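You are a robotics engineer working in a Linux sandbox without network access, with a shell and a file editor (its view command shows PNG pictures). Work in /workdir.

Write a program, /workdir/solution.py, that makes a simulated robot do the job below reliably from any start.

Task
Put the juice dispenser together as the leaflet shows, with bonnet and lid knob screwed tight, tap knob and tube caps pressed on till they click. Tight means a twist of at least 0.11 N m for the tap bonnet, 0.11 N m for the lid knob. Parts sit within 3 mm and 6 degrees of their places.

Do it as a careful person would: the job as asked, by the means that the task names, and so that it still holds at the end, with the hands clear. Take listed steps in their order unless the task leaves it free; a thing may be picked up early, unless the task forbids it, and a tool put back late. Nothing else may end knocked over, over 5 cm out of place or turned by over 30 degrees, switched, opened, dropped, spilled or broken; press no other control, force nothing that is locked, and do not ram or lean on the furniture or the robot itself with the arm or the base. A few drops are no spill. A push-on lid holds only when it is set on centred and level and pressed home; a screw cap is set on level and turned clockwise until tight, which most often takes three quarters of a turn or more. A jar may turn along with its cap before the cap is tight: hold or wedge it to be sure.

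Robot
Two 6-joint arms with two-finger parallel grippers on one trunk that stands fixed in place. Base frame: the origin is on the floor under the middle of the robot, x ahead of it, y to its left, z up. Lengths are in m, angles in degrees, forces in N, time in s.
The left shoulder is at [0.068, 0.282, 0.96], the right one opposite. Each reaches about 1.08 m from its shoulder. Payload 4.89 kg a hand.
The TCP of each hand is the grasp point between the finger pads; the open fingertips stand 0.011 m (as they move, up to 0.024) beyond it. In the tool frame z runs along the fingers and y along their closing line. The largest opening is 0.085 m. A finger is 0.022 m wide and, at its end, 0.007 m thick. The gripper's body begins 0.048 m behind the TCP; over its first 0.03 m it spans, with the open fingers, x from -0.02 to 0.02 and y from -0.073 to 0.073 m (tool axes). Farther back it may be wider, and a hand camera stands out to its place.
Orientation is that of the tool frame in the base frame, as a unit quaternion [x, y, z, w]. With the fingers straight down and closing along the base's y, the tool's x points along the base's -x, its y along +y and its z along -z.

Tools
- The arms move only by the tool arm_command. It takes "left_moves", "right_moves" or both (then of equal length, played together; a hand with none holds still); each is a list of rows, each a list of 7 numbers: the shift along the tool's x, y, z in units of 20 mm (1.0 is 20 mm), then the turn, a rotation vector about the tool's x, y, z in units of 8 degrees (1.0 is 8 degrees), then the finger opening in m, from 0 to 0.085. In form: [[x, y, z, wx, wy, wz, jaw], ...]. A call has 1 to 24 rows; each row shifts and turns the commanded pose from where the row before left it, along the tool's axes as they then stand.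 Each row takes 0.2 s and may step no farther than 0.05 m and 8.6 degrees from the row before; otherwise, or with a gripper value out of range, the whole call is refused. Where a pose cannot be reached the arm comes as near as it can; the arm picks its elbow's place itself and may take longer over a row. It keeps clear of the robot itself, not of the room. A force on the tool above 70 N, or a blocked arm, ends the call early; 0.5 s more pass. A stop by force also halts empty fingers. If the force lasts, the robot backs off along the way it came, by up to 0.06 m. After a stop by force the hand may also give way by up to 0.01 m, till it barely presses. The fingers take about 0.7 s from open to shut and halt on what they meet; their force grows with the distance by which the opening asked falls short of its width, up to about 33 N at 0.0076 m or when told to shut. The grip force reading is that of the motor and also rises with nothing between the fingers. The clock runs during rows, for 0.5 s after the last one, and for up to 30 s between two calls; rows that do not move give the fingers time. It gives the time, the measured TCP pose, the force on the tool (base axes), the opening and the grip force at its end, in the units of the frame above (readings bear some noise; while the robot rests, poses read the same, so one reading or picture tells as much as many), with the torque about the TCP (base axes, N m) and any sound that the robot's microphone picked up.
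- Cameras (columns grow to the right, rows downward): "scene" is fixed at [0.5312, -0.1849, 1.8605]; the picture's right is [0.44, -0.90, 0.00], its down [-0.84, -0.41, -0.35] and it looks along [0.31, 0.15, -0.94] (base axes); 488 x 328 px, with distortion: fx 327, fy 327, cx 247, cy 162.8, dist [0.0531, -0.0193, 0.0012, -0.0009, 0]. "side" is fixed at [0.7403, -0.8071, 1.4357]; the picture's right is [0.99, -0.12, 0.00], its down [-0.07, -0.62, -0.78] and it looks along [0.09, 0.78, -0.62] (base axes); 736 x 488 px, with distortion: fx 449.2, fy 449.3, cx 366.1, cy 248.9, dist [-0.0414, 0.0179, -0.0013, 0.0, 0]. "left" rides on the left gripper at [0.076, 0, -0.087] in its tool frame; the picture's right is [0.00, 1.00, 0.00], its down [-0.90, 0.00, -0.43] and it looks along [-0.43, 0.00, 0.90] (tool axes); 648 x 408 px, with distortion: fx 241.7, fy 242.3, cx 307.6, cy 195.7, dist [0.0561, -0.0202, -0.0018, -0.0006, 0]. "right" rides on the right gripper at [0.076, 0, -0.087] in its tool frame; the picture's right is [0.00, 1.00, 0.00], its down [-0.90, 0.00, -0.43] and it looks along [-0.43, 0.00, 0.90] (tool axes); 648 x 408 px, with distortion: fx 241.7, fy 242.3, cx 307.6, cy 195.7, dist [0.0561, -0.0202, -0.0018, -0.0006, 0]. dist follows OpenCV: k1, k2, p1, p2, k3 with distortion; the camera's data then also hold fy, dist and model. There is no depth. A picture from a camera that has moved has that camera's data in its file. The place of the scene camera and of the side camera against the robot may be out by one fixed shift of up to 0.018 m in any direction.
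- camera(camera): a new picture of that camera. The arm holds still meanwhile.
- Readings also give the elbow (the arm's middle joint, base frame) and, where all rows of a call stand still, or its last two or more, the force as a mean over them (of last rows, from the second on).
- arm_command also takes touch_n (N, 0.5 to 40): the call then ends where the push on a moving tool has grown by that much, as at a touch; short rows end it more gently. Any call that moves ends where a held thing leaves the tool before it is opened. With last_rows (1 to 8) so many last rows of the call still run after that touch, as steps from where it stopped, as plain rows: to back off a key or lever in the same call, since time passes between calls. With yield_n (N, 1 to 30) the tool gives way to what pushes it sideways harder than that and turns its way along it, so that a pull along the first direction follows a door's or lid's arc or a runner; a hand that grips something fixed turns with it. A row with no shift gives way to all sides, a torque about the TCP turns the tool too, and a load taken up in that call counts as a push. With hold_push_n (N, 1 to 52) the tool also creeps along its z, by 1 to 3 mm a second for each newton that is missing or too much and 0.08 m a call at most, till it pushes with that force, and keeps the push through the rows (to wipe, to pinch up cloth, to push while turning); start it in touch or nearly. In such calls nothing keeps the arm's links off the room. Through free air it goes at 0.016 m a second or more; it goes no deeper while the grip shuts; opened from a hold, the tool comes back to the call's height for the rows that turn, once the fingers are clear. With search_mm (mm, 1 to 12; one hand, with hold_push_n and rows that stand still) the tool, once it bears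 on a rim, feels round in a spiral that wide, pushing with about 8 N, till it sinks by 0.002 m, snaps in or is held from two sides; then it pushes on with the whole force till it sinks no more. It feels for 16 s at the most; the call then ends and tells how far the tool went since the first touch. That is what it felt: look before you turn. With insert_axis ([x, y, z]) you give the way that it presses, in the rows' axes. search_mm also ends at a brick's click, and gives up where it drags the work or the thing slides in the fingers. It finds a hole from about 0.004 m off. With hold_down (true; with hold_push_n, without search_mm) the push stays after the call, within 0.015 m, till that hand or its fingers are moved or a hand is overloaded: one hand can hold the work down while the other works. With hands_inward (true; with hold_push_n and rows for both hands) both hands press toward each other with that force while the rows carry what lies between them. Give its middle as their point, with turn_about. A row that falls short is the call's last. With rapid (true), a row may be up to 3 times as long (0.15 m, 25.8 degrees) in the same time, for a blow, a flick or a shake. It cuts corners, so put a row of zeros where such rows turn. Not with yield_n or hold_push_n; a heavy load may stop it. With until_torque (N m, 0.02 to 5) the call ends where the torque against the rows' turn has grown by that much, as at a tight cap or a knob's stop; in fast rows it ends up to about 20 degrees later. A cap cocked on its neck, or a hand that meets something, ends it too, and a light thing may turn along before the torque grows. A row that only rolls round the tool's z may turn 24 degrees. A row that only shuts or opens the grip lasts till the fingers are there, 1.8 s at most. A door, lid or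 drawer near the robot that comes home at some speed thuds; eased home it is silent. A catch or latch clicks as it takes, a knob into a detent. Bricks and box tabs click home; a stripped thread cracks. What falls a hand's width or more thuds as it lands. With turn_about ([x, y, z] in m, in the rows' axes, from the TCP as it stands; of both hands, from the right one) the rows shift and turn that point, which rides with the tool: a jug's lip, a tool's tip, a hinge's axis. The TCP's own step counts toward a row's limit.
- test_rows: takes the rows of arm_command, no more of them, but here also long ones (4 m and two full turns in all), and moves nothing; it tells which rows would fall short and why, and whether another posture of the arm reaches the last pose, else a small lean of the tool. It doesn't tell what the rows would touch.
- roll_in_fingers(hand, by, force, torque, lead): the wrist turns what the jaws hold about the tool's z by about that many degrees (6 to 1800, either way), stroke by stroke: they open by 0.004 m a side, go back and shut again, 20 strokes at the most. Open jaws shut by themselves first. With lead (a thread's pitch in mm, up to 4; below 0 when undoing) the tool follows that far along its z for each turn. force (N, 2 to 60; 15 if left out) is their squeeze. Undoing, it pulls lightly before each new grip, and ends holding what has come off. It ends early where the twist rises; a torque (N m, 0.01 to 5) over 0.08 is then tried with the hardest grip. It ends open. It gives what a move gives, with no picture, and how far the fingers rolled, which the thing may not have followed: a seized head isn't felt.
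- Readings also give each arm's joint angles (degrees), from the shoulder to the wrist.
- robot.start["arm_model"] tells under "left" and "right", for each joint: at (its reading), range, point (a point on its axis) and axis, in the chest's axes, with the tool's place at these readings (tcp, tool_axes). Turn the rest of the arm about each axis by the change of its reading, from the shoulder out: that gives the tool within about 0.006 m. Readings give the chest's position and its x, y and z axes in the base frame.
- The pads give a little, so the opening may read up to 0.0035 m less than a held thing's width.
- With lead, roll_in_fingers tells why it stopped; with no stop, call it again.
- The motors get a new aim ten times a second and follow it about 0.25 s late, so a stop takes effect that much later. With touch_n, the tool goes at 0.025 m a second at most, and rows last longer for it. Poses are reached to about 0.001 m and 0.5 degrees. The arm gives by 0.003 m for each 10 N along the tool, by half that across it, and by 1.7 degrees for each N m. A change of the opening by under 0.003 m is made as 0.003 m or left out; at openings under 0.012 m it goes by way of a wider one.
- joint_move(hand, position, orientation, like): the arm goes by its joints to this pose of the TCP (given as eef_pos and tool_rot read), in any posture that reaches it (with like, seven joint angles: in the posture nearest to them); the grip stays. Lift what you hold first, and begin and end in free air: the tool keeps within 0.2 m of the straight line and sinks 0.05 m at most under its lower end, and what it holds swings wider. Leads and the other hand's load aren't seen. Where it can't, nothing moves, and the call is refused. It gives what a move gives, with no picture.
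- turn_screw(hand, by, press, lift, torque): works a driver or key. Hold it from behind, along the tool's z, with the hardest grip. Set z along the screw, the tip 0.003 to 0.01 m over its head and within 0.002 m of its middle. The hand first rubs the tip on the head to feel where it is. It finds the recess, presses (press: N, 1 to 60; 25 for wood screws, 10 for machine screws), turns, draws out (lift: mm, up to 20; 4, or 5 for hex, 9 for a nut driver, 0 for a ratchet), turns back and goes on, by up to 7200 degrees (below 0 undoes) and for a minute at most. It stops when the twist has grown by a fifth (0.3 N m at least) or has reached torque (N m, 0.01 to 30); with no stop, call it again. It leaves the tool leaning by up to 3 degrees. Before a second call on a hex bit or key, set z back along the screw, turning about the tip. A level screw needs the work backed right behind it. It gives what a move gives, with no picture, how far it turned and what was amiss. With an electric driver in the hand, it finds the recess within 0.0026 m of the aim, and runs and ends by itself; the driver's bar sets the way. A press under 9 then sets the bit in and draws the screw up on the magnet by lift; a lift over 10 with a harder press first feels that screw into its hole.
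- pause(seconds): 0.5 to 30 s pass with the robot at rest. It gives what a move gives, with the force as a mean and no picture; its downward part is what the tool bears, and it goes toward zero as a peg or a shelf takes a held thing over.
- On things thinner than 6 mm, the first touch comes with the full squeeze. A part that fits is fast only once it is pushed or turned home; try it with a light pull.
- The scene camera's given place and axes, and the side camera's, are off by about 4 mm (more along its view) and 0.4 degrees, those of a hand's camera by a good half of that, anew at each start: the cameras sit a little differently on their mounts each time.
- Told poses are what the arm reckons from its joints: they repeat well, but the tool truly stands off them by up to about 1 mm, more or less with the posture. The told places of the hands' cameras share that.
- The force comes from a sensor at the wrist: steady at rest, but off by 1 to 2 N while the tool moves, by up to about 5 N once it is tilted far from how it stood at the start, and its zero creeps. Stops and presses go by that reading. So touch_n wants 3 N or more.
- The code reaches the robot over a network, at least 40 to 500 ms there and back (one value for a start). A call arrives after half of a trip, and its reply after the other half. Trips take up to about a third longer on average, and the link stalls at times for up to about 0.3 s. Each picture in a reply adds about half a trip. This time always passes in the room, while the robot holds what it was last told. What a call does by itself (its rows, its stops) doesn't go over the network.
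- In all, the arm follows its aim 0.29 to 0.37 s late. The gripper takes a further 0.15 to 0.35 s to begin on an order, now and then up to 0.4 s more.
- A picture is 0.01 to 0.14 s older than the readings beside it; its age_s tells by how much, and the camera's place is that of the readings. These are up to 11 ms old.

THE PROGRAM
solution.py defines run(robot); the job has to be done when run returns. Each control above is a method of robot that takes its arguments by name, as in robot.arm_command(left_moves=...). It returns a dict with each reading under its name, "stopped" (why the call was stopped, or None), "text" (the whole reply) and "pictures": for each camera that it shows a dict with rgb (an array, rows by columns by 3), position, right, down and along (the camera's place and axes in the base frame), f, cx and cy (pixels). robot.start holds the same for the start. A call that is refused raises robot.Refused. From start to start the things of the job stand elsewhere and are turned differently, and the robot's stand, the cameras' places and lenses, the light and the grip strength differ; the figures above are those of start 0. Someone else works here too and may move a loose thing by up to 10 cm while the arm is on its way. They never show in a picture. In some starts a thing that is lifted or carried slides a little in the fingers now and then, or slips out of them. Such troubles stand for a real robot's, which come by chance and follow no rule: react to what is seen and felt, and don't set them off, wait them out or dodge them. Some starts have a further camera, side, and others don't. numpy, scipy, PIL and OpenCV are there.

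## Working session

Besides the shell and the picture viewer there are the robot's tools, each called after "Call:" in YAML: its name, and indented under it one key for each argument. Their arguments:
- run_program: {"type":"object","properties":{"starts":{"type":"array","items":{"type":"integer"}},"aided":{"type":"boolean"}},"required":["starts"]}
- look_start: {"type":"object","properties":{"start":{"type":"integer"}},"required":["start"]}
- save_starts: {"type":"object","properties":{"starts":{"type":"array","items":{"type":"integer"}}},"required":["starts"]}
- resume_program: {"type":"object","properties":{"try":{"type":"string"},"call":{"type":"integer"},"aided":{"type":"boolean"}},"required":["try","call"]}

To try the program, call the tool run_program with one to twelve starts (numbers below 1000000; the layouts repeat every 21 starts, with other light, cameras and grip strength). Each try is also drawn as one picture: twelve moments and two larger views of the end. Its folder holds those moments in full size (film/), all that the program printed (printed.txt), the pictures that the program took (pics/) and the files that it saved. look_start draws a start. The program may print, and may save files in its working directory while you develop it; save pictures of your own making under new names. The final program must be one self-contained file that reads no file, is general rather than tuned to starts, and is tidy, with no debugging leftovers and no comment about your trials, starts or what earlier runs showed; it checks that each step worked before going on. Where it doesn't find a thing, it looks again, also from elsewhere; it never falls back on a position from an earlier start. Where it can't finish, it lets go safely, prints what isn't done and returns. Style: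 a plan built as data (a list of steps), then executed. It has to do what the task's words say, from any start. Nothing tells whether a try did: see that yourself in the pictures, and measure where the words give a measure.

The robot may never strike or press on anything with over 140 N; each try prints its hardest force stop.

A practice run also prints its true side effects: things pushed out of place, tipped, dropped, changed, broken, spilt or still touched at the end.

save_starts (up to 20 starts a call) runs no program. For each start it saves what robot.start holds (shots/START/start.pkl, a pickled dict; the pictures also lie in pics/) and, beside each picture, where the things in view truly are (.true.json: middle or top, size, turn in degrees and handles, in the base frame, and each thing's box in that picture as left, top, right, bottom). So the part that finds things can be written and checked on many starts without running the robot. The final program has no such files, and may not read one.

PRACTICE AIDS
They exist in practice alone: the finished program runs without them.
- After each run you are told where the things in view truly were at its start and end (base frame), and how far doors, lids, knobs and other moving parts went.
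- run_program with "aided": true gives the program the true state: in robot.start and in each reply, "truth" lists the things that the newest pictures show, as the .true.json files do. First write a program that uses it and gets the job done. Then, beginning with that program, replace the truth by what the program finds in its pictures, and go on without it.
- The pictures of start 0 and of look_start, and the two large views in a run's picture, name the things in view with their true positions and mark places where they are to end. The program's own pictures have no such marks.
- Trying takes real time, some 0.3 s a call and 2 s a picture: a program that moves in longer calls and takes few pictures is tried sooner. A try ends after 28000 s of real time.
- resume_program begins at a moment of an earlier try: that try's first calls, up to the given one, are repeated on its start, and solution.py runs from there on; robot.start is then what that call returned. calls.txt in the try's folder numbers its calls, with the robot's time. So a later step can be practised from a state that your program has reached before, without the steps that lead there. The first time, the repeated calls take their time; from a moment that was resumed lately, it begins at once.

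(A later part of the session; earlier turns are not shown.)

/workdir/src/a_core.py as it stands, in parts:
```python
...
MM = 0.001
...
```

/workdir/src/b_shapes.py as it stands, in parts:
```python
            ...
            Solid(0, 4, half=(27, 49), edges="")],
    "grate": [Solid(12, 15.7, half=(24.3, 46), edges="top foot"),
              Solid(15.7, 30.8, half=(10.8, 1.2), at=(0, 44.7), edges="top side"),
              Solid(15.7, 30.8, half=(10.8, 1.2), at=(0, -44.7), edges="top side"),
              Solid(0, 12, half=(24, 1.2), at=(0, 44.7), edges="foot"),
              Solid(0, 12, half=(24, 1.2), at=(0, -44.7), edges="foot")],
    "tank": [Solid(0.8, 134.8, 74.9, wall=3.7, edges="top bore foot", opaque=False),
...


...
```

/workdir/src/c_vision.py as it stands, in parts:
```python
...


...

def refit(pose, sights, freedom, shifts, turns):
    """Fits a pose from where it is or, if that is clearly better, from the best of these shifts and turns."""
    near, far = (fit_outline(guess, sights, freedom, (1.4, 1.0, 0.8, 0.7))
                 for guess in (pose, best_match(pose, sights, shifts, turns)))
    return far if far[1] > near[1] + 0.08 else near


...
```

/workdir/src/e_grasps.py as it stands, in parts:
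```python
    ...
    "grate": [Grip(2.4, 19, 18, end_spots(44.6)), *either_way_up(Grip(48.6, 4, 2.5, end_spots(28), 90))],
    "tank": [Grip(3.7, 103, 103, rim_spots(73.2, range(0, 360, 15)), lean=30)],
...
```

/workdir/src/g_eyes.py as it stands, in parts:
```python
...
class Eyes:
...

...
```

View /workdir/v/a.png

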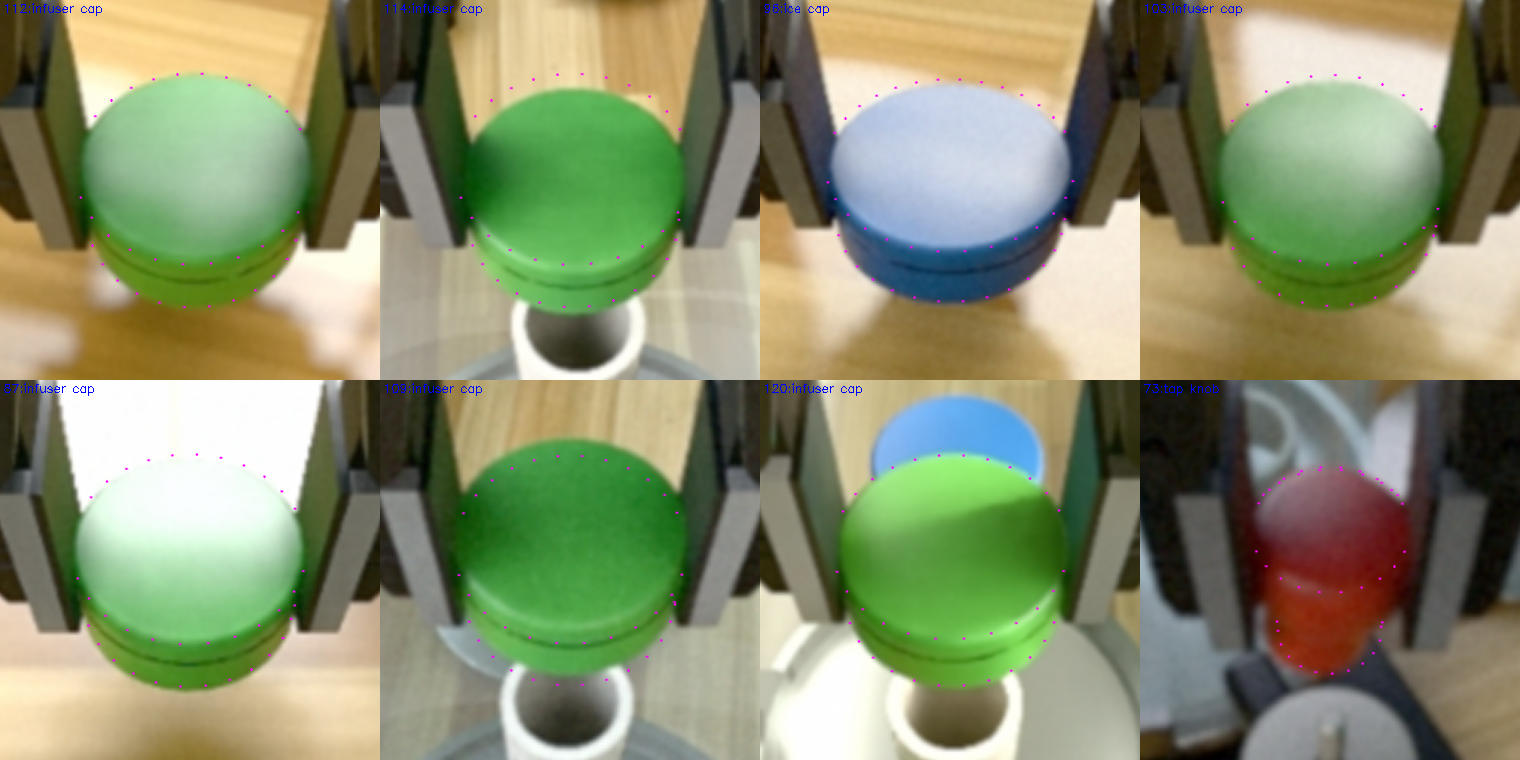

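```bash
cd /workdir && cp -r src src_032 && python3 - <<'E'
from ed import *
sub('c_vision.py','''def refit(pose, sights, freedom, shifts, turns):
    """Fits a pose from where it is or, if that is clearly better, from the best of these shifts and turns."""
    near, far = (fit_outline(guess, sights, freedom, (1.4, 1.0, 0.8, 0.7))
                 for guess in (pose, best_match(pose, sights, shifts, turns)))
    return far if far[1] > near[1] + 0.08 else near
''','''def refit(pose, sights, freedom, shifts, *turn_sets):
    """Fits a pose from where it is, then from the best of these shifts with each set of turns.
    A later fit counts only if it is clearly better."""
    best = None, -1.0
    for guess in (pose, *(best_match(pose, sights, shifts, turns) for turns in turn_sets)):
        fit = fit_outline(guess, sights, freedom, (1.4, 1.0, 0.8, 0.7))
        best = fit if fit[1] > best[1] + 0.08 else best
    return best
''')
sub('g_eyes.py','''        slides = np.arange(-2 * MM, standoff''','''        slides = np.arange(-6 * MM, standoff''',
'''        pose, support = refit(pinch, sights, (0.3, 0.1, 0.3, sway, sway, 0.1 if is_round(name) else 1),
                              slides, turn_grid((roll, 24, 0), (max(roll / 5, 0.5), 2, 1)))
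''','''        spin, steps = 0 if is_round(name) else 6, (max(roll / 5, 0.5), 2, 1)
        pose, support = refit(pinch, sights, (0.3, 0.1, 0.3, sway, sway, max(spin / 6, 0.1)), slides,
                              turn_grid((roll, 0, spin), steps), turn_grid((roll, 24, 0), steps))
''')
sub('e_grasps.py','range(0, 360, 15)), lean=30)]','range(0, 360, 15)), lean=30, past=14)]')
sub('b_shapes.py','''    "grate": [Solid(12, 15.7, half=(24.3, 46), edges="top foot"),
              Solid(15.7, 30.8, half=(10.8, 1.2), at=(0, 44.7), edges="top side"),
              Solid(15.7, 30.8, half=(10.8, 1.2), at=(0, -44.7), edges="top side"),
              Solid(0, 12, half=(24, 1.2), at=(0, 44.7), edges="foot"),
              Solid(0, 12, half=(24, 1.2), at=(0, -44.7), edges="foot")],''','''    "grate": [Solid(12, 15.3, half=(24.2, 46), edges="top"),
              *(Solid(15.3, 30.5, half=(10.6, 1.2), at=(0, y), edges="top side") for y in (44.7, -44.7)),
              *(Solid(0, 12, half=(24, 2.4), at=(0, y), edges="foot") for y in (43.6, -43.6))],''')
E
OMP_NUM_THREADS=1 python3 t31.py | cut -c1-170
for p in "13.2 1.2 brow" "13.6 1.2 brow" "12.8 1.5 brow" "13.2 1.2 none"; do set -- $p; cat > v/mod.py <<E
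def cap(r): return [Solid(0,$1,r,mouth=r-3,edges="brow foot side" if "$3"=="brow" else "top foot side"),Solid($1,14.4,r-$2,edges="top" if "$3"=="brow" else "",opaque=False)]
SHAPES['ice cap']=cap(23.2);SHAPES['infuser cap']=cap(19.2)
E
echo $p; MOD=v/mod.py OMP_NUM_THREADS=1 python3 t31.py "ice cap" "infuser cap" | cut -c1-170; done
```

```text
pan         n 128 sup 0.83 low [0.56 0.59 0.6  0.61] rms [0.55 0.58 0.61] tilt 22.47 yaw 5.75 0.14s
      027_start102:38 0.85 slide 0.0 turn 0.3 err [-0.4  0.  -0.2] dtilt 179.8 dyaw -36.6 before [-0.2  0.2 -0.1] true tilt 0
      027_start98:91 0.59 slide -0.2 turn 0.9 err [1.3 0.9 0. ] dtilt 179.7 dyaw 53.6 before [ 0.8  0.6 -0.1] true tilt 0
grate       n 86 sup 0.80 low [0.57 0.65 0.66 0.66] rms [0.61 0.62 0.92] tilt 1.02 yaw 0.51 0.12s
      028_start117:27 0.76 slide 0.0 turn 4.6 err [-0.5  0.2 -0.9] dtilt 4.6 dyaw 0.1 before [-0.2 -1.  -0.6] true tilt 0
      032_start130:57 0.57 slide 6.0 turn 3.2 err [ 0.2 -0.5 -4.3] dtilt 2.9 dyaw -1.5 before [ 1.4  0.4 -0.3] true tilt 0
      032_start130:91 0.65 slide 6.0 turn 3.6 err [-0.7 -0.8 -4.1] dtilt 3.2 dyaw -1.1 before [ 0.7  0.1 -0.3] true tilt 0
      032_start130:93 0.68 slide 4.2 turn 3.4 err [-0.3 -0.6 -3.2] dtilt 2.0 dyaw -1.3 before [-1.5 -1.5 -1.5] true tilt 1
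tank        n 98 sup 0.63 low [0.43 0.43 0.46 0.47] rms [0.61 0.75 0.77] tilt 0.40 yaw 0.42 0.33s
      029_start113:66 0.43 slide -0.1 turn 0.5 err [-1.   0.8  1.8] dtilt -0.3 dyaw -2.2 before [-0.8  1.4  2. ] true tilt 1
      032_start138:34 0.47 slide -2.9 turn 1.6 err [-0.9 -0.8  3.7] dtilt 0.3 dyaw 1.6 before [ 0.3 -2.4  2.5] true tilt 1
plunger     n 113 sup 0.66 low [0.3  0.34 0.44 0.44] rms [0.56 0.63 0.7 ] tilt 0.38 yaw 0.00 0.03s
      029_start114:108 0.73 slide 3.5 turn 0.1 err [ 0.2 -1.1 -3.9] dtilt 0.0 dyaw 0.0 before [ 0.1 -1.  -0.4] true tilt 90
      032_start139:59 REJECT 0.34 before [-0.2 -0.1 -0. ] true tilt 0
      032_start139:74 REJECT 0.30 before [-0.6  0.2  0.3] true tilt 0
bonnet      n 99 sup 0.80 low [0.65 0.66 0.66 0.67] rms [0.48 0.49 0.45] tilt 0.37 yaw 0.00 0.03s
tap knob    n 105 sup 0.74 low [0.53 0.62 0.63 0.65] rms [0.57 0.57 0.48] tilt 1.18 yaw 0.00 0.08s
      029_start109:175 0.67 slide -4.2 turn 1.8 err [-1.9  0.3  2.6] dtilt 0.9 dyaw 0.0 before [-2.1  0.3 -1.6] true tilt 1
ice tube    n 116 sup 0.83 low [0.51 0.64 0.65 0.67] rms [0.67 0.66 0.39] tilt 0.40 yaw 0.00 0.04s
infuser     n 108 sup 0.77 low [0.63 0.64 0.64 0.64] rms [0.69 0.62 0.43] tilt 0.45 yaw 0.00 0.04s
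      032_start134:85 0.74 slide 20.3 turn 4.0 err [ 3.9 -0.3 -2. ] dtilt 3.0 dyaw 0.0 before [ 1.  -1.  18.2] true tilt 1
ice cap     n 97 sup 0.76 low [0.63 0.64 0.65 0.65] rms [0.52 0.64 0.47] tilt 0.55 yaw 0.00 0.03s
      032_start135:96 0.65 slide 0.0 turn 3.9 err [-0.1 -1.1  0. ] dtilt 3.9 dyaw 0.0 before [ 0.4 -1.1  0.1] true tilt 0
infuser cap n 118 sup 0.74 low [0.51 0.58 0.59 0.61] rms [0.58 0.65 0.53] tilt 1.14 yaw 0.00 0.03s
      027_start101:96 0.73 slide -0.7 turn 4.0 err [-0.5 -0.2  0.1] dtilt 4.0 dyaw 0.0 before [-0.1 -0.1 -0.5] true tilt 0
      027_start101:120 0.75 slide 2.3 turn 8.1 err [ 0.4  0.1 -1.3] dtilt 4.4 dyaw 0.0 before [ 0.3 -0.8  1.1] true tilt 1
      027_start106:174 0.74 slide -1.8 turn 4.0 err [-0.7  1.2  1.7] dtilt 4.1 dyaw 0.0 before [-0.2  1.2 -0.1] true tilt 0
      029_start113:187 0.73 slide -1.2 turn 3.9 err [-0.7  0.   1.7] dtilt 3.9 dyaw 0.0 before [-0.3 -0.1  0.4] true tilt 0
      032_start135:103 0.75 slide 0.5 turn 4.0 err [-0.4  1.1 -0. ] dtilt 3.6 dyaw 0.0 before [0.  1.1 0.5] true tilt 0
lid         n 98 sup 0.65 low [0.45 0.51 0.51 0.54] rms [0.63 0.63 0.51] tilt 0.33 yaw 0.00 0.04s
lid knob    n 97 sup 0.69 low [0.26 0.56 0.57 0.58] rms [0.61 0.59 0.45] tilt 0.47 yaw 0.00 0.08s
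      032_start141:109 REJECT 0.26 before [ -5.6   0.1 -37.2] true tilt 6
13.2 1.2 brow
ice cap     n 97 sup 0.64 low [0.48 0.53 0.53 0.54] rms [0.58 0.61 0.74] tilt 2.08 yaw 0.00 0.03s
      027_start100:167 0.60 slide 0.1 turn 4.0 err [1.3 0.2 0.2] dtilt 4.1 dyaw 0.0 before [1.1 0.1 0.2] true tilt 0
      027_start100:169 0.63 slide 0.8 turn 5.9 err [ 1.   1.4 -0.2] dtilt 5.6 dyaw 0.0 before [0.9 1.  0.4] true tilt 1
      027_start101:86 0.66 slide -0.0 turn 4.0 err [ 0.4 -0.5 -0.2] dtilt 3.9 dyaw 0.0 before [ 0.3 -0.5 -0.2] true tilt 0
      027_start101:91 0.73 slide 0.0 turn 4.0 err [ 0.4 -0.   0.4] dtilt 3.5 dyaw 0.0 before [ 0.4 -0.3  0.3] true tilt 1
      027_start102:119 0.75 slide 0.6 turn 4.0 err [-0.   0.4 -0.3] dtilt 4.0 dyaw 0.0 before [-0.5  0.5  0.1] true tilt 0
      027_start103:78 0.67 slide 0.8 turn 5.9 err [-0.3 -0.1 -1. ] dtilt 5.7 dyaw 0.0 before [-0.4  0.3 -0.3] true tilt 0
      027_start104:105 0.75 slide -0.5 turn 3.9 err [ 0.1 -0.2  0.8] dtilt 3.9 dyaw 0.0 before [-0.1 -0.3  0.3] true tilt 0
      027_start96:110 0.69 slide 0.0 turn 4.0 err [0.2 0.5 0.1] dtilt 4.0 dyaw 0.0 before [0.1 0.5 0.1] true tilt 0
      027_start97:95 0.67 slide 0.6 turn 5.9 err [-0.8 -0.6 -0.3] dtilt 5.8 dyaw 0.0 before [-0.8 -0.3  0.3] true tilt 0
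      029_start109:254 0.67 slide -0.1 turn 4.0 err [ 0.6 -0.2 -0.1] dtilt 4.0 dyaw 0.0 before [ 0.4 -0.3 -0.2] true tilt 0
      029_start114:251 0.67 slide 1.0 turn 4.1 err [ 0.7 -0.3 -1.5] dtilt 4.2 dyaw 0.0 before [ 0.4 -0.3 -0.6] true tilt 0
      029_start115:134 0.59 slide 0.1 turn 5.9 err [0.3 0.1 0.2] dtilt 5.9 dyaw 0.0 before [0.  0.  0.2] true tilt 0
      029_start115:136 0.62 slide -0.5 turn 3.9 err [-0.7 -0.8  0.7] dtilt 3.9 dyaw 0.0 before [-0.7 -0.9  0.2] true tilt 0
      030_start123:92 0.73 slide 0.5 turn 4.0 err [ 0.4  0.2 -0.9] dtilt 4.0 dyaw 0.0 before [-0.1  0.2 -0.5] true tilt 0
      030_start132:151 0.78 slide 0.7 turn 4.0 err [ 0.4  0.6 -0.4] dtilt 4.3 dyaw 0.0 before [0.4 0.8 0.2] true tilt 0
      032_start130:170 0.69 slide 0.6 turn 3.9 err [ 0.8  0.7 -0.9] dtilt 3.9 dyaw 0.0 before [ 0.6  0.6 -0.3] true tilt 0
      032_start134:105 0.66 slide -0.0 turn 4.0 err [ 0.2 -1.6 -0.1] dtilt 4.0 dyaw 0.0 before [-0.1 -1.6 -0.1] true tilt 0
      032_start135:93 0.70 slide 0.6 turn 4.0 err [ 0.3  0.9 -0.6] dtilt 4.0 dyaw 0.0 before [0.2 0.8 0. ] true tilt 0
      032_start142:171 0.66 slide -0.5 turn 4.0 err [ 1.1 -0.5 -0.2] dtilt 3.7 dyaw 0.0 before [ 1.1 -0.5 -0.7] true tilt 0
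      032_start142:174 0.60 slide 0.0 turn 4.0 err [1.1 1.  0.1] dtilt 3.9 dyaw 0.0 before [0.9 0.9 0.2] true tilt 0
infuser cap n 118 sup 0.61 low [0.43 0.46 0.47 0.47] rms [0.63 0.67 0.82] tilt 2.79 yaw 0.00 0.03s
      027_start100:176 0.60 slide 1.0 turn 6.1 err [-0.4 -1.5 -1.3] dtilt 6.0 dyaw 0.0 before [-0.2 -0.8 -0.5] true tilt 0
      027_start101:96 0.61 slide -0.1 turn 4.0 err [ 0.3 -0.1 -0.3] dtilt 4.0 dyaw 0.0 before [-0.1 -0.1 -0.5] true tilt 0
      027_start101:102 0.62 slide -0.2 turn 4.0 err [ 0.5  0.3 -0.4] dtilt 4.2 dyaw 0.0 before [ 0.5 -0.1 -0.5] true tilt 0
      027_start102:131 0.56 slide 0.5 turn 6.0 err [-0.1  1.4 -0.5] dtilt 5.7 dyaw 0.0 before [ 0.   0.8 -0.1] true tilt 0
      027_start106:177 0.57 slide 0.6 turn 6.0 err [-0.3  1.9 -0.3] dtilt 6.0 dyaw 0.0 before [-0.7  1.6  0.3] true tilt 0
      027_start95:83 0.52 slide 0.5 turn 6.0 err [ 1.2  0.2 -0.2] dtilt 6.0 dyaw 0.0 before [0.6 0.2 0.2] true tilt 0
      027_start95:85 0.54 slide 0.5 turn 10.0 err [-0.2 -1.6 -0.3] dtilt 7.9 dyaw 0.0 before [-0.1 -0.6  0. ] true tilt 0
      027_start96:119 0.67 slide 1.2 turn 10.0 err [-0.4 -0.6 -0.2] dtilt 5.9 dyaw 0.0 before [-0.5  0.3  0.9] true tilt 0
      027_start97:100 0.63 slide 0.0 turn 6.0 err [-0.2 -0.5 -0.6] dtilt 6.0 dyaw 0.0 before [-0.8 -0.5 -0.6] true tilt 0
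      027_start97:102 0.66 slide 0.5 turn 4.0 err [-0.9 -1.1 -0.3] dtilt 3.9 dyaw 0.0 before [-0.9 -0.7  0.2] true tilt 0
      027_start98:185 0.63 slide 1.1 turn 6.0 err [ 0.6  0.  -0.5] dtilt 6.0 dyaw 0.0 before [ 0.  -0.2  0.5] true tilt 0
      028_start108:107 0.67 slide 0.5 turn 6.0 err [ 0.2 -0.6 -0.1] dtilt 5.9 dyaw 0.0 before [-0.2 -1.   0.4] true tilt 0
      028_start108:126 0.71 slide -0.1 turn 4.0 err [-0.5 -0.2  0.7] dtilt 3.9 dyaw 0.0 before [-0.8 -0.4  0.6] true tilt 0
      028_start117:74 0.62 slide 0.6 turn 6.0 err [ 1.1  0.7 -0.4] dtilt 6.0 dyaw 0.0 before [0.7 0.5 0.2] true tilt 0
      029_start112:133 0.63 slide 0.6 turn 6.0 err [ 0.7 -0.2 -1.2] dtilt 6.0 dyaw 0.0 before [ 0.3 -0.2 -0.6] true tilt 0
      029_start112:138 0.64 slide -0.0 turn 4.0 err [ 0.2  0.1 -0.1] dtilt 4.3 dyaw 0.0 before [ 0.1 -0.2 -0.1] true tilt 0
      029_start114:291 0.60 slide 0.5 turn 4.0 err [ 0.4  0.3 -1. ] dtilt 4.1 dyaw 0.0 before [ 0.3 -0.1 -0.5] true tilt 0
      029_start115:141 0.58 slide -0.1 turn 6.0 err [ 0.1 -0.9 -0.4] dtilt 5.7 dyaw 0.0 before [-0.4 -1.3 -0.5] true tilt 0
      029_start115:164 0.61 slide -0.1 turn 6.0 err [ 0.4 -0.6  0.2] dtilt 6.0 dyaw 0.0 before [-0.1 -0.9  0.2] true tilt 0
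      030_start119:203 0.61 slide 0.6 turn 6.0 err [-0.2  0.3 -0.2] dtilt 6.3 dyaw 0.0 before [-0.2  0.9  0.3] true tilt 0
      030_start122:136 0.72 slide 0.5 turn 4.0 err [-0.2  0.1 -0.6] dtilt 4.2 dyaw 0.0 before [-0.3 -0.2 -0.1] true tilt 0
      030_start123:124 0.63 slide -0.1 turn 4.0 err [ 0.5  0.5 -0.3] dtilt 4.2 dyaw 0.0 before [ 0.4  0.  -0.4] true tilt 0
      030_start132:159 0.54 slide 0.5 turn 6.0 err [ 1.   0.8 -0.9] dtilt 6.0 dyaw 0.0 before [ 0.6  0.4 -0.3] true tilt 0
      032_start120:15 0.61 slide -0.0 turn 4.0 err [ 0.3 -0.1  0.5] dtilt 4.0 dyaw 0.0 before [ 0.1 -0.2  0.5] true tilt 0
      032_start130:177 0.62 slide 1.1 turn 4.0 err [ 1.3  0.9 -0.8] dtilt 4.0 dyaw 0.0 before [0.9 0.9 0.2] true tilt 0
      032_start134:112 0.64 slide -0.1 turn 4.0 err [ 0.6 -1.3 -0.3] dtilt 4.0 dyaw 0.0 before [ 0.3 -1.4 -0.4] true tilt 0
      032_start136:79 0.69 slide 0.5 turn 4.0 err [ 0.3 -0.2 -0.7] dtilt 4.0 dyaw 0.0 before [ 0.  -0.4 -0.3] true tilt 0
      032_start137:89 0.56 slide 1.7 turn 12.0 err [ 0.8  0.3 -1.8] dtilt 8.0 dyaw 0.0 before [ 0.7  1.4 -0.2] true tilt 0
      032_start139:189 0.64 slide -0.1 turn 4.0 err [ 0.3 -0.5 -0.2] dtilt 4.3 dyaw 0.0 before [ 0.3 -0.2 -0.2] true tilt 0
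      032_start142:181 0.59 slide -0.0 turn 4.0 err [1.4 0.6 0. ] dtilt 4.0 dyaw 0.0 before [ 0.9  0.3 -0.1] true tilt 0
13.6 1.2 brow
ice cap     n 97 sup 0.64 low [0.47 0.52 0.53 0.53] rms [0.57 0.62 0.6 ] tilt 2.24 yaw 0.00 0.03s
      027_start100:169 0.62 slide 0.6 turn 4.1 err [ 0.9  1.2 -0.1] dtilt 3.8 dyaw 0.0 before [0.9 1.  0.4] true tilt 1
      027_start102:100 0.74 slide 0.5 turn 3.9 err [ 0.2  0.7 -0.8] dtilt 3.9 dyaw 0.0 before [-0.3  0.7 -0.4] true tilt 0
      027_start95:76 0.63 slide -0.6 turn 4.0 err [ 1.  -0.1 -0.4] dtilt 4.0 dyaw 0.0 before [ 0.8 -0.2 -1. ] true tilt 0
      027_start97:95 0.66 slide 0.5 turn 4.0 err [-0.8 -0.5 -0.2] dtilt 3.9 dyaw 0.0 before [-0.8 -0.3  0.3] true tilt 0
      028_start108:77 0.64 slide -0.0 turn 4.0 err [ 0.2 -0.5 -0.5] dtilt 4.0 dyaw 0.0 before [ 0.  -0.5 -0.5] true tilt 0
      028_start108:100 0.59 slide 0.6 turn 6.0 err [ 0.2 -0.4 -0.4] dtilt 6.0 dyaw 0.0 before [-0.1 -0.5  0.1] true tilt 0
      028_start117:15 0.60 slide 0.4 turn 4.1 err [ 0.1  0.5 -0.9] dtilt 4.2 dyaw 0.0 before [-0.2  0.6 -0.5] true tilt 0
      028_start117:67 0.58 slide 0.6 turn 6.0 err [ 0.8  0.4 -0.5] dtilt 6.0 dyaw 0.0 before [0.5 0.4 0.1] true tilt 0
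      029_start109:254 0.66 slide 0.0 turn 4.0 err [ 0.6 -0.2 -0.2] dtilt 4.0 dyaw 0.0 before [ 0.4 -0.3 -0.2] true tilt 0
      029_start112:128 0.60 slide 0.4 turn 4.0 err [ 0.   0.7 -0.6] dtilt 4.1 dyaw 0.0 before [-0.1  0.4 -0.2] true tilt 0
      029_start114:251 0.70 slide 1.1 turn 4.0 err [ 0.7 -0.3 -1.6] dtilt 4.2 dyaw 0.0 before [ 0.4 -0.3 -0.6] true tilt 0
      029_start115:134 0.64 slide -0.0 turn 4.0 err [0.2 0.1 0.2] dtilt 4.0 dyaw 0.0 before [0.  0.  0.2] true tilt 0
      030_start123:92 0.72 slide 0.6 turn 3.9 err [ 0.4  0.2 -1. ] dtilt 3.9 dyaw 0.0 before [-0.1  0.2 -0.5] true tilt 0
      032_start130:170 0.67 slide 0.7 turn 3.9 err [ 0.7  0.7 -1. ] dtilt 3.9 dyaw 0.0 before [ 0.6  0.6 -0.3] true tilt 0
      032_start133:86 0.64 slide 0.0 turn 5.9 err [ 0.2 -0.1 -0.6] dtilt 5.9 dyaw 0.0 before [ 0.  -0.2 -0.6] true tilt 0
      032_start134:105 0.64 slide -0.0 turn 4.0 err [ 0.2 -1.6 -0.1] dtilt 4.0 dyaw 0.0 before [-0.1 -1.6 -0.1] true tilt 0
      032_start134:107 0.74 slide -0.0 turn 4.0 err [-0.4 -0.1  0.2] dtilt 3.7 dyaw 0.0 before [-0.5  0.1  0.2] true tilt 0
      032_start137:82 0.70 slide -0.1 turn 4.0 err [-0.3  0.6 -0.6] dtilt 4.2 dyaw 0.0 before [-0.3  0.7 -0.7] true tilt 0
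      032_start139:180 0.64 slide -0.0 turn 4.0 err [0.7 0.5 0. ] dtilt 4.0 dyaw 0.0 before [0.6 0.4 0. ] true tilt 0
      032_start140:114 0.68 slide 0.1 turn 4.0 err [ 0.2 -0.4  0.4] dtilt 4.0 dyaw 0.0 before [ 0.1 -0.4  0.4] true tilt 0
      032_start142:151 0.63 slide -0.0 turn 4.0 err [-0.2 -1.1 -0.8] dtilt 4.0 dyaw 0.0 before [-0.3 -0.8 -0.9] true tilt 0
      032_start142:174 0.58 slide 0.1 turn 4.0 err [1.1 0.9 0.1] dtilt 3.8 dyaw 0.0 before [0.9 0.9 0.2] true tilt 0
      032_start142:176 0.60 slide 0.6 turn 6.0 err [ 0.5  0.1 -0.5] dtilt 5.7 dyaw 0.0 before [ 0.4 -0.3  0.1] true tilt 0
infuser cap n 118 sup 0.60 low [0.45 0.48 0.49 0.49] rms [0.63 0.67 0.73] tilt 2.49 yaw 0.00 0.03s
      027_start100:176 0.62 slide 1.1 turn 6.0 err [-0.4 -1.5 -1.4] dtilt 5.9 dyaw 0.0 before [-0.2 -0.8 -0.5] true tilt 0
      027_start101:99 0.50 slide 0.5 turn 6.0 err [ 1.9  0.3 -1. ] dtilt 6.0 dyaw 0.0 before [ 1.3  0.1 -0.5] true tilt 0
      027_start102:131 0.57 slide 0.4 turn 4.0 err [-0.   1.2 -0.5] dtilt 3.7 dyaw 0.0 before [ 0.   0.8 -0.1] true tilt 0
      027_start103:83 0.59 slide 0.6 turn 6.0 err [ 0.3 -0.3 -1. ] dtilt 6.0 dyaw 0.0 before [-0.1 -0.3 -0.4] true tilt 0
      027_start103:86 0.56 slide 0.5 turn 4.0 err [ 0.8  0.6 -0.6] dtilt 4.0 dyaw 0.0 before [ 0.5  0.4 -0.1] true tilt 0
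      027_start106:179 0.65 slide 0.6 turn 6.0 err [-0.6  1.1 -1.2] dtilt 4.5 dyaw 0.0 before [-0.7  0.6 -0.5] true tilt 1
      027_start95:83 0.54 slide 0.5 turn 4.0 err [ 1.   0.2 -0.2] dtilt 4.0 dyaw 0.0 before [0.6 0.2 0.2] true tilt 0
      027_start95:85 0.54 slide 0.6 turn 10.0 err [-0.2 -1.5 -0.3] dtilt 7.8 dyaw 0.0 before [-0.1 -0.6  0. ] true tilt 0
      027_start96:119 0.60 slide 1.7 turn 12.0 err [-0.3 -0.8 -0.7] dtilt 7.9 dyaw 0.0 before [-0.5  0.3  0.9] true tilt 0
      027_start97:100 0.65 slide -0.1 turn 4.0 err [-0.5 -0.5 -0.5] dtilt 4.0 dyaw 0.0 before [-0.8 -0.5 -0.6] true tilt 0
      028_start108:107 0.68 slide 0.5 turn 4.0 err [ 0.  -0.8 -0.1] dtilt 3.9 dyaw 0.0 before [-0.2 -1.   0.4] true tilt 0
      028_start108:126 0.65 slide 0.5 turn 6.0 err [-0.4 -0.1  0.1] dtilt 5.9 dyaw 0.0 before [-0.8 -0.4  0.6] true tilt 0
      029_start113:167 0.52 slide -0.1 turn 4.0 err [0.4 1.  0.5] dtilt 4.1 dyaw 0.0 before [0.1 0.9 0.4] true tilt 0
      029_start115:141 0.58 slide -0.1 turn 4.0 err [-0.  -1.  -0.4] dtilt 3.7 dyaw 0.0 before [-0.4 -1.3 -0.5] true tilt 0
      030_start120:15 0.58 slide 0.6 turn 6.0 err [ 0.6 -0.1 -0.8] dtilt 6.0 dyaw 0.0 before [ 0.1 -0.3 -0.2] true tilt 0
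      030_start120:181 0.60 slide 0.1 turn 4.0 err [ 0.3 -0.  -0.7] dtilt 4.3 dyaw 0.0 before [ 0.2 -0.4 -0.7] true tilt 0
      030_start122:136 0.73 slide 0.6 turn 4.0 err [-0.2  0.1 -0.7] dtilt 4.2 dyaw 0.0 before [-0.3 -0.2 -0.1] true tilt 0
      030_start123:99 0.66 slide 0.5 turn 6.0 err [ 0.2  0.2 -0.5] dtilt 6.0 dyaw 0.0 before [-0.4  0.1  0. ] true tilt 0
      030_start123:124 0.62 slide -0.0 turn 4.0 err [ 0.4  0.5 -0.4] dtilt 4.2 dyaw 0.0 before [ 0.4  0.  -0.4] true tilt 0
      032_start130:177 0.63 slide 1.1 turn 4.0 err [ 1.2  0.9 -0.9] dtilt 4.0 dyaw 0.0 before [0.9 0.9 0.2] true tilt 0
      032_start136:79 0.68 slide 0.6 turn 4.0 err [ 0.2 -0.2 -0.8] dtilt 4.0 dyaw 0.0 before [ 0.  -0.4 -0.3] true tilt 0
      032_start137:89 0.55 slide 1.7 turn 10.0 err [ 0.8  0.5 -1.8] dtilt 6.0 dyaw 0.0 before [ 0.7  1.4 -0.2] true tilt 0
      032_start138:74 0.66 slide 0.6 turn 6.0 err [ 0.5 -0.3 -0.6] dtilt 5.9 dyaw 0.0 before [ 0.  -0.6 -0.1] true tilt 0
      032_start139:189 0.65 slide -0.0 turn 4.0 err [ 0.3 -0.4 -0.3] dtilt 4.2 dyaw 0.0 before [ 0.3 -0.2 -0.2] true tilt 0
      032_start140:121 0.58 slide 0.6 turn 6.0 err [ 1.3 -0.3 -0.8] dtilt 6.1 dyaw 0.0 before [ 0.8 -0.5 -0.2] true tilt 0
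12.8 1.5 brow
ice cap     n 97 sup 0.60 low [0.46 0.47 0.48 0.48] rms [0.59 0.61 0.93] tilt 3.43 yaw 0.00 0.04s
      027_start100:169 0.58 slide 0.7 turn 6.0 err [ 1.   1.4 -0.1] dtilt 5.7 dyaw 0.0 before [0.9 1.  0.4] true tilt 1
      027_start101:91 0.67 slide -0.1 turn 4.0 err [0.4 0.  0.5] dtilt 3.6 dyaw 0.0 before [ 0.4 -0.3  0.3] true tilt 1
      027_start102:100 0.69 slide 0.5 turn 5.9 err [ 0.5  0.7 -0.8] dtilt 5.9 dyaw 0.0 before [-0.3  0.7 -0.4] true tilt 0
      027_start102:119 0.67 slide 0.7 turn 5.9 err [ 0.1  0.4 -0.4] dtilt 5.9 dyaw 0.0 before [-0.5  0.5  0.1] true tilt 0
      027_start103:76 0.69 slide -0.6 turn 4.0 err [ 0.4 -0.2  0.5] dtilt 4.0 dyaw 0.0 before [ 0.1 -0.2 -0.2] true tilt 0
      027_start104:102 0.70 slide 0.5 turn 4.0 err [ 0.  -0.3 -0.6] dtilt 4.0 dyaw 0.0 before [-0.1 -0.3 -0.1] true tilt 0
      027_start104:105 0.70 slide -0.6 turn 4.0 err [ 0.1 -0.2  0.9] dtilt 4.0 dyaw 0.0 before [-0.1 -0.3  0.3] true tilt 0
      027_start104:107 0.65 slide -0.1 turn 4.0 err [ 0.1 -0.4 -0.4] dtilt 3.7 dyaw 0.0 before [ 0.1 -0.6 -0.5] true tilt 0
      027_start105:111 0.58 slide 1.2 turn 6.0 err [ 1.  -0.4 -1. ] dtilt 6.2 dyaw 0.0 before [ 0.6 -0.4  0.1] true tilt 0
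      027_start96:110 0.59 slide -0.1 turn 4.0 err [0.3 0.5 0.2] dtilt 4.0 dyaw 0.0 before [0.1 0.5 0.1] true tilt 0
      027_start97:93 0.68 slide -0.8 turn 4.1 err [-0.5 -1.4  0. ] dtilt 4.1 dyaw 0.0 before [-0.7 -1.5 -0.7] true tilt 0
      027_start97:95 0.64 slide 0.5 turn 6.0 err [-0.8 -0.7 -0.2] dtilt 5.9 dyaw 0.0 before [-0.8 -0.3  0.3] true tilt 0
      028_start107:68 0.60 slide -0.6 turn 4.0 err [ 0.3 -0.   0.2] dtilt 4.2 dyaw 0.0 before [ 0.3  0.1 -0.4] true tilt 0
      028_start108:77 0.60 slide 0.0 turn 6.0 err [ 0.3 -0.4 -0.5] dtilt 6.0 dyaw 0.0 before [ 0.  -0.5 -0.5] true tilt 0
      028_start108:102 0.59 slide -0.1 turn 4.1 err [-0.7 -0.1 -0.2] dtilt 4.0 dyaw 0.0 before [-0.7 -0.4 -0.3] true tilt 0
      029_start109:256 0.63 slide -0.1 turn 6.1 err [-0.5 -0.  -0.5] dtilt 5.3 dyaw 0.0 before [-0.4  0.3 -0.7] true tilt 1
      029_start112:126 0.50 slide 0.6 turn 6.0 err [-0.5  1.1 -0.7] dtilt 6.0 dyaw 0.0 before [-0.8  0.9 -0.1] true tilt 0
      029_start114:251 0.65 slide 1.2 turn 6.0 err [ 0.9 -0.3 -1.6] dtilt 6.1 dyaw 0.0 before [ 0.4 -0.3 -0.6] true tilt 0
      029_start114:253 0.66 slide -0.1 turn 4.0 err [ 0.4 -0.3 -0.2] dtilt 4.0 dyaw 0.0 before [ 0.3 -0.6 -0.3] true tilt 0
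      029_start115:134 0.58 slide 0.0 turn 6.0 err [0.4 0.1 0.2] dtilt 6.0 dyaw 0.0 before [0.  0.  0.2] true tilt 0
      029_start115:136 0.55 slide -0.2 turn 4.1 err [-0.7 -0.6  0.4] dtilt 4.1 dyaw 0.0 before [-0.7 -0.9  0.2] true tilt 0
      030_start119:194 0.61 slide 0.0 turn 4.0 err [ 0.   0.  -0.1] dtilt 4.0 dyaw 0.0 before [-0.1  0.  -0.1] true tilt 0
      030_start122:126 0.59 slide 0.4 turn 4.0 err [ 0.2 -0.1 -0.6] dtilt 3.8 dyaw 0.0 before [ 0.2 -0.3 -0.2] true tilt 0
      030_start132:149 0.72 slide -0.6 turn 3.9 err [-0.5  0.   0.4] dtilt 3.7 dyaw 0.0 before [-0.8  0.1 -0.3] true tilt 0
      030_start132:151 0.68 slide 0.5 turn 4.1 err [ 0.4  0.5 -0.3] dtilt 4.4 dyaw 0.0 before [0.4 0.8 0.2] true tilt 0
      032_start120:69 0.64 slide -0.6 turn 4.0 err [ 0.9 -0.5  0.5] dtilt 4.0 dyaw 0.0 before [ 0.7 -0.3 -0.1] true tilt 0
      032_start130:170 0.64 slide 0.7 turn 5.9 err [ 0.8  0.7 -1. ] dtilt 5.9 dyaw 0.0 before [ 0.6  0.6 -0.3] true tilt 0
      032_start130:172 0.57 slide 1.2 turn 8.0 err [ 0.4 -0.4 -2.4] dtilt 7.7 dyaw 0.0 before [ 0.5  0.2 -1.1] true tilt 0
      032_start134:105 0.60 slide 0.6 turn 8.0 err [ 0.5 -1.4 -0.8] dtilt 7.9 dyaw 0.0 before [-0.1 -1.6 -0.1] true tilt 0
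      032_start134:107 0.69 slide -0.0 turn 6.0 err [-0.4 -0.2  0.2] dtilt 5.6 dyaw 0.0 before [-0.5  0.1  0.2] true tilt 0
      032_start135:93 0.62 slide 0.7 turn 5.9 err [ 0.4  0.9 -0.7] dtilt 5.9 dyaw 0.0 before [0.2 0.8 0. ] true tilt 0
      032_start136:72 0.59 slide 0.6 turn 6.0 err [ 0.2 -0.6 -1. ] dtilt 6.0 dyaw 0.0 before [-0.1 -0.7 -0.4] true tilt 0
      032_start136:74 0.59 slide 0.5 turn 4.1 err [-0.3 -0.4 -0.5] dtilt 3.9 dyaw 0.0 before [-0.3 -0.7 -0. ] true tilt 0
      032_start137:80 0.72 slide -1.1 turn 3.9 err [-0.5 -0.1  0.5] dtilt 3.9 dyaw 0.0 before [-0.6 -0.1 -0.5] true tilt 0
      032_start137:82 0.62 slide -0.1 turn 6.0 err [-0.2  0.4 -0.6] dtilt 6.2 dyaw 0.0 before [-0.3  0.7 -0.7] true tilt 0
      032_start138:67 0.63 slide -0.1 turn 6.0 err [ 0.2  0.4 -0.6] dtilt 5.7 dyaw 0.0 before [-0.2  0.4 -0.8] true tilt 0
      032_start140:114 0.65 slide 0.1 turn 6.0 err [ 0.4 -0.4  0.3] dtilt 6.0 dyaw 0.0 before [ 0.1 -0.4  0.4] true tilt 0
      032_start142:151 0.59 slide 0.0 turn 6.0 err [-0.1 -1.3 -0.8] dtilt 6.0 dyaw 0.0 before [-0.3 -0.8 -0.9] true tilt 0
      032_start142:171 0.60 slide -0.0 turn 6.0 err [ 1.4 -0.6 -0.6] dtilt 5.8 dyaw 0.0 before [ 1.1 -0.5 -0.7] true tilt 0
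infuser cap n 118 sup 0.55 low [0.39 0.39 0.42 0.43] rms [0.65 0.69 1.07] tilt 3.40 yaw 0.00 0.03s
      027_start100:174 0.52 slide -0.0 turn 6.0 err [2.2 0.1 0.2] dtilt 6.0 dyaw 0.0 before [ 1.5 -0.  -0. ] true tilt 0
      027_start100:176 0.55 slide 1.2 turn 8.0 err [-0.5 -1.7 -1.3] dtilt 7.9 dyaw 0.0 before [-0.2 -0.8 -0.5] true tilt 0
      027_start101:96 0.54 slide -0.0 turn 6.0 err [ 0.5 -0.  -0.3] dtilt 6.0 dyaw 0.0 before [-0.1 -0.1 -0.5] true tilt 0
      027_start101:101 0.57 slide 0.4 turn 6.0 err [ 0.7  0.7 -0.4] dtilt 5.1 dyaw 0.0 before [0.6 0.  0.1] true tilt 1
      027_start101:102 0.51 slide -0.2 turn 4.1 err [ 0.5  0.4 -0.3] dtilt 4.2 dyaw 0.0 before [ 0.5 -0.1 -0.5] true tilt 0
      027_start102:126 0.64 slide 0.5 turn 6.0 err [ 0.  -0.1 -1. ] dtilt 6.0 dyaw 0.0 before [-0.5 -0.2 -0.5] true tilt 0
      027_start102:131 0.52 slide 0.5 turn 8.0 err [-0.1  1.5 -0.5] dtilt 7.7 dyaw 0.0 before [ 0.   0.8 -0.1] true tilt 0
      027_start105:118 0.49 slide 0.6 turn 6.0 err [ 1.  -0.1 -0.6] dtilt 6.0 dyaw 0.0 before [ 0.4 -0.2 -0.1] true tilt 0
      027_start106:174 0.60 slide -1.3 turn 4.0 err [0.2 1.2 1.2] dtilt 3.9 dyaw 0.0 before [-0.2  1.2 -0.1] true tilt 0
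      027_start106:179 0.57 slide 0.6 turn 8.0 err [-0.5  1.3 -1.2] dtilt 6.5 dyaw 0.0 before [-0.7  0.6 -0.5] true tilt 1
      027_start95:83 REJECT 0.42 before [0.6 0.2 0.2] true tilt 0
      027_start96:117 0.60 slide -0.1 turn 4.0 err [0.5 0.1 0.2] dtilt 4.0 dyaw 0.0 before [ 0.2 -0.1  0.1] true tilt 0
      027_start96:119 0.62 slide 1.2 turn 12.0 err [-0.3 -0.7 -0.2] dtilt 7.9 dyaw 0.0 before [-0.5  0.3  0.9] true tilt 0
      027_start97:100 0.58 slide -0.1 turn 6.0 err [-0.2 -0.6 -0.5] dtilt 6.0 dyaw 0.0 before [-0.8 -0.5 -0.6] true tilt 0
      027_start98:185 0.58 slide 1.2 turn 8.0 err [ 0.7  0.1 -0.6] dtilt 8.0 dyaw 0.0 before [ 0.  -0.2  0.5] true tilt 0
      027_start99:77 0.66 slide -0.1 turn 4.0 err [ 0.7 -0.3  0. ] dtilt 4.0 dyaw 0.0 before [ 0.1 -0.4 -0.2] true tilt 0
      027_start99:79 0.60 slide 0.6 turn 6.0 err [ 0.1  0.5 -0.9] dtilt 4.2 dyaw 0.0 before [-0.3 -0.2 -0.5] true tilt 1
      028_start108:107 0.60 slide 0.4 turn 6.0 err [ 0.2 -0.6  0. ] dtilt 6.0 dyaw 0.0 before [-0.2 -1.   0.4] true tilt 0
      029_start110:144 0.54 slide 0.4 turn 4.0 err [ 0.6 -0.7  0.1] dtilt 4.2 dyaw 0.0 before [ 0.1 -0.8  0.5] true tilt 0
      029_start114:291 0.50 slide 1.0 turn 6.0 err [ 0.5  0.7 -1.5] dtilt 6.1 dyaw 0.0 before [ 0.3 -0.1 -0.5] true tilt 0
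      029_start115:166 0.58 slide -1.2 turn 4.0 err [-0.7 -0.8  0.9] dtilt 4.4 dyaw 0.0 before [-0.7 -1.1 -0.3] true tilt 0
      029_start116:188 REJECT 0.39 before [ 0.1 -0.1 -0.4] true tilt 0
      030_start119:201 0.63 slide -0.7 turn 4.0 err [ 0.4 -0.1  0.9] dtilt 4.0 dyaw 0.0 before [ 0.1 -0.2  0.2] true tilt 0
      030_start120:181 0.54 slide 0.6 turn 6.0 err [ 0.5  0.3 -1.1] dtilt 6.4 dyaw 0.0 before [ 0.2 -0.4 -0.7] true tilt 0
      030_start121:134 0.71 slide 1.1 turn 6.0 err [-1.5  1.5 -1.5] dtilt 6.0 dyaw 0.0 before [-2.3  1.6 -0.5] true tilt 0
      030_start122:131 0.45 slide 0.5 turn 6.0 err [ 0.7 -0.8 -1.1] dtilt 6.0 dyaw 0.0 before [ 0.  -0.7 -0.6] true tilt 0
      030_start122:134 0.59 slide -0.6 turn 4.0 err [ 0.3 -0.3  0.4] dtilt 4.0 dyaw 0.0 before [-0.  -0.4 -0.2] true tilt 0
      030_start122:136 0.67 slide 0.5 turn 6.0 err [-0.2  0.2 -0.6] dtilt 6.2 dyaw 0.0 before [-0.3 -0.2 -0.1] true tilt 0
      030_start123:124 0.59 slide -0.0 turn 6.0 err [ 0.5  0.7 -0.3] dtilt 6.2 dyaw 0.0 before [ 0.4  0.  -0.4] true tilt 0
      030_start132:156 0.59 slide -0.1 turn 4.0 err [ 0.5 -0.  -0.2] dtilt 4.0 dyaw 0.0 before [ 0.2  0.1 -0.3] true tilt 0
      030_start132:161 0.56 slide 0.4 turn 6.1 err [ 0.7  0.6 -0.5] dtilt 4.3 dyaw 0.0 before [ 0.6 -0.1  0. ] true tilt 0
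      032_start120:76 0.65 slide -0.5 turn 4.0 err [0.3 0.  0. ] dtilt 4.0 dyaw 0.0 before [-0.1 -0.  -0.6] true tilt 0
      032_start130:177 0.56 slide 1.1 turn 6.0 err [ 1.4  1.  -0.9] dtilt 6.0 dyaw 0.0 before [0.9 0.9 0.2] true tilt 0
      032_start133:93 0.56 slide 0.5 turn 6.0 err [ 0.3 -0.6 -0.3] dtilt 6.0 dyaw 0.0 before [-0.4 -0.5  0.1] true tilt 0
      032_start134:112 0.57 slide -0.1 turn 4.0 err [ 0.7 -1.2 -0.2] dtilt 4.0 dyaw 0.0 before [ 0.3 -1.4 -0.4] true tilt 0
      032_start136:79 0.63 slide 0.5 turn 6.0 err [ 0.4 -0.1 -0.8] dtilt 6.0 dyaw 0.0 before [ 0.  -0.4 -0.3] true tilt 0
      032_start137:87 REJECT 0.39 before [ 0.2  0.  -0.1] true tilt 0
      032_start137:89 0.52 slide 1.7 turn 12.1 err [ 0.8  0.3 -1.8] dtilt 8.1 dyaw 0.0 before [ 0.7  1.4 -0.2] true tilt 0
      032_start139:187 0.52 slide -0.0 turn 6.0 err [ 1.4 -0.2 -0.1] dtilt 6.0 dyaw 0.0 before [ 0.8 -0.1 -0.1] true tilt 0
      032_start139:189 0.59 slide -0.0 turn 6.0 err [ 0.3 -0.6 -0.2] dtilt 6.2 dyaw 0.0 before [ 0.3 -0.2 -0.2] true tilt 0
      032_start142:181 0.55 slide -0.1 turn 4.0 err [1.5 0.6 0.1] dtilt 4.0 dyaw 0.0 before [ 0.9  0.3 -0.1] true tilt 0
13.2 1.2 none
ice cap     n 97 sup 0.65 low [0.51 0.52 0.52 0.53] rms [0.57 0.64 0.75] tilt 2.54 yaw 0.00 0.03s
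      027_start101:86 0.73 slide 0.5 turn 4.1 err [ 0.4 -0.5 -0.8] dtilt 4.0 dyaw 0.0 before [ 0.3 -0.5 -0.2] true tilt 0
      027_start101:89 0.70 slide -0.1 turn 6.1 err [ 0.7 -0.1  0.1] dtilt 6.0 dyaw 0.0 before [ 0.  -0.2 -0.2] true tilt 0
      027_start101:91 0.69 slide 1.1 turn 7.9 err [ 0.5  0.6 -0.5] dtilt 7.4 dyaw 0.0 before [ 0.4 -0.3  0.3] true tilt 1
      027_start102:119 0.69 slide 1.2 turn 6.0 err [ 0.2  0.3 -0.9] dtilt 6.0 dyaw 0.0 before [-0.5  0.5  0.1] true tilt 0
      027_start104:102 0.77 slide 1.2 turn 4.1 err [-0.  -0.3 -1.3] dtilt 4.1 dyaw 0.0 before [-0.1 -0.3 -0.1] true tilt 0
      027_start98:180 0.63 slide 1.1 turn 4.1 err [ 0.6 -0.  -1.8] dtilt 4.5 dyaw 0.0 before [ 0.6  0.1 -0.7] true tilt 0
      028_start108:79 0.75 slide 0.6 turn 4.1 err [-0.5 -0.2 -0.5] dtilt 3.8 dyaw 0.0 before [-0.5 -0.2 -0. ] true tilt 0
      028_start108:80 0.79 slide -0.6 turn 4.0 err [-0.7  0.5 -0.2] dtilt 4.0 dyaw 0.0 before [-0.7  0.6 -0.7] true tilt 0
      028_start108:100 0.64 slide 0.0 turn 4.0 err [ 0.1 -0.4  0.1] dtilt 4.0 dyaw 0.0 before [-0.1 -0.5  0.1] true tilt 0
      029_start109:254 0.72 slide 0.6 turn 6.0 err [ 0.8 -0.2 -0.8] dtilt 6.0 dyaw 0.0 before [ 0.4 -0.3 -0.2] true tilt 0
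      029_start112:128 0.62 slide 0.5 turn 4.1 err [-0.   0.5 -0.7] dtilt 4.2 dyaw 0.0 before [-0.1  0.4 -0.2] true tilt 0
      029_start114:253 0.74 slide 1.1 turn 6.1 err [ 0.5  0.  -1.3] dtilt 6.1 dyaw 0.0 before [ 0.3 -0.6 -0.3] true tilt 0
      030_start120:109 0.80 slide 0.0 turn 6.0 err [ 0.5  0.  -0.5] dtilt 6.0 dyaw 0.0 before [ 0.4  0.2 -0.4] true tilt 0
      030_start132:151 0.77 slide 1.3 turn 6.0 err [ 0.4  0.3 -1. ] dtilt 6.3 dyaw 0.0 before [0.4 0.8 0.2] true tilt 0
      032_start120:69 0.75 slide 0.6 turn 6.0 err [ 0.9 -0.6 -0.7] dtilt 6.0 dyaw 0.0 before [ 0.7 -0.3 -0.1] true tilt 0
      032_start120:71 0.70 slide 1.2 turn 6.0 err [ 0.5  0.6 -1.8] dtilt 6.0 dyaw 0.0 before [ 0.4  0.3 -0.6] true tilt 0
      032_start138:67 0.76 slide -0.1 turn 4.1 err [-0.1  0.4 -0.7] dtilt 3.8 dyaw 0.0 before [-0.2  0.4 -0.8] true tilt 0
      032_start138:69 0.69 slide 0.6 turn 6.0 err [ 0.4 -0.  -1. ] dtilt 6.0 dyaw 0.0 before [ 0.4  0.3 -0.5] true tilt 0
      032_start139:180 0.68 slide -0.0 turn 4.0 err [0.7 0.5 0. ] dtilt 4.0 dyaw 0.0 before [0.6 0.4 0. ] true tilt 0
      032_start142:151 0.67 slide 0.6 turn 6.1 err [-0.1 -1.3 -1.3] dtilt 6.1 dyaw 0.0 before [-0.3 -0.8 -0.9] true tilt 0
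      032_start142:171 0.68 slide 0.6 turn 6.0 err [ 1.4 -0.6 -1.3] dtilt 5.8 dyaw 0.0 before [ 1.1 -0.5 -0.7] true tilt 0
infuser cap n 118 sup 0.61 low [0.43 0.44 0.46 0.49] rms [0.61 0.66 0.79] tilt 2.39 yaw 0.00 0.03s
      027_start100:176 0.64 slide 1.8 turn 8.1 err [-0.5 -1.7 -1.9] dtilt 7.9 dyaw 0.0 before [-0.2 -0.8 -0.5] true tilt 0
      027_start101:103 0.67 slide 0.6 turn 8.0 err [ 0.4  0.2 -0.8] dtilt 8.1 dyaw 0.0 before [ 0.3 -0.5 -0.2] true tilt 0
      027_start106:174 0.60 slide -2.5 turn 4.0 err [-0.6  1.2  2.4] dtilt 4.1 dyaw 0.0 before [-0.2  1.2 -0.1] true tilt 0
      027_start98:187 0.70 slide 1.1 turn 6.0 err [ 0.3 -0.2 -1.3] dtilt 5.5 dyaw 0.0 before [ 0.3  0.4 -0.2] true tilt 0
      030_start120:35 0.79 slide 1.2 turn 8.0 err [ 0.9  0.3 -0.5] dtilt -7.4 dyaw 0.0 before [0.  0.5 0.7] true tilt 8
      030_start120:179 0.69 slide 0.1 turn 8.0 err [ 0.2  0.4 -0.5] dtilt 8.2 dyaw 0.0 before [-0.9  0.4 -0.7] true tilt 0
      030_start120:181 0.67 slide 1.3 turn 8.0 err [ 0.7  0.5 -1.7] dtilt 8.3 dyaw 0.0 before [ 0.2 -0.4 -0.7] true tilt 0
      030_start123:124 0.65 slide 1.2 turn 8.0 err [ 0.5  0.9 -1.5] dtilt 8.2 dyaw 0.0 before [ 0.4  0.  -0.4] true tilt 0
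      032_start120:76 0.73 slide 1.2 turn 8.0 err [ 0.9  0.1 -1.6] dtilt 8.0 dyaw 0.0 before [-0.1 -0.  -0.6] true tilt 0
      032_start120:78 0.73 slide 1.2 turn 8.0 err [ 0.5  0.3 -0.9] dtilt 7.7 dyaw 0.0 before [ 0.2 -0.6  0.1] true tilt 0
      032_start137:87 0.57 slide 0.5 turn 6.0 err [-0.3  0.  -0.7] dtilt 6.0 dyaw 0.0 before [ 0.2  0.  -0.1] true tilt 0
      032_start137:89 0.63 slide 0.1 turn 0.0 err [ 0.7  1.7 -0.3] dtilt 4.0 dyaw 0.0 before [ 0.7  1.4 -0.2] true tilt 0
```

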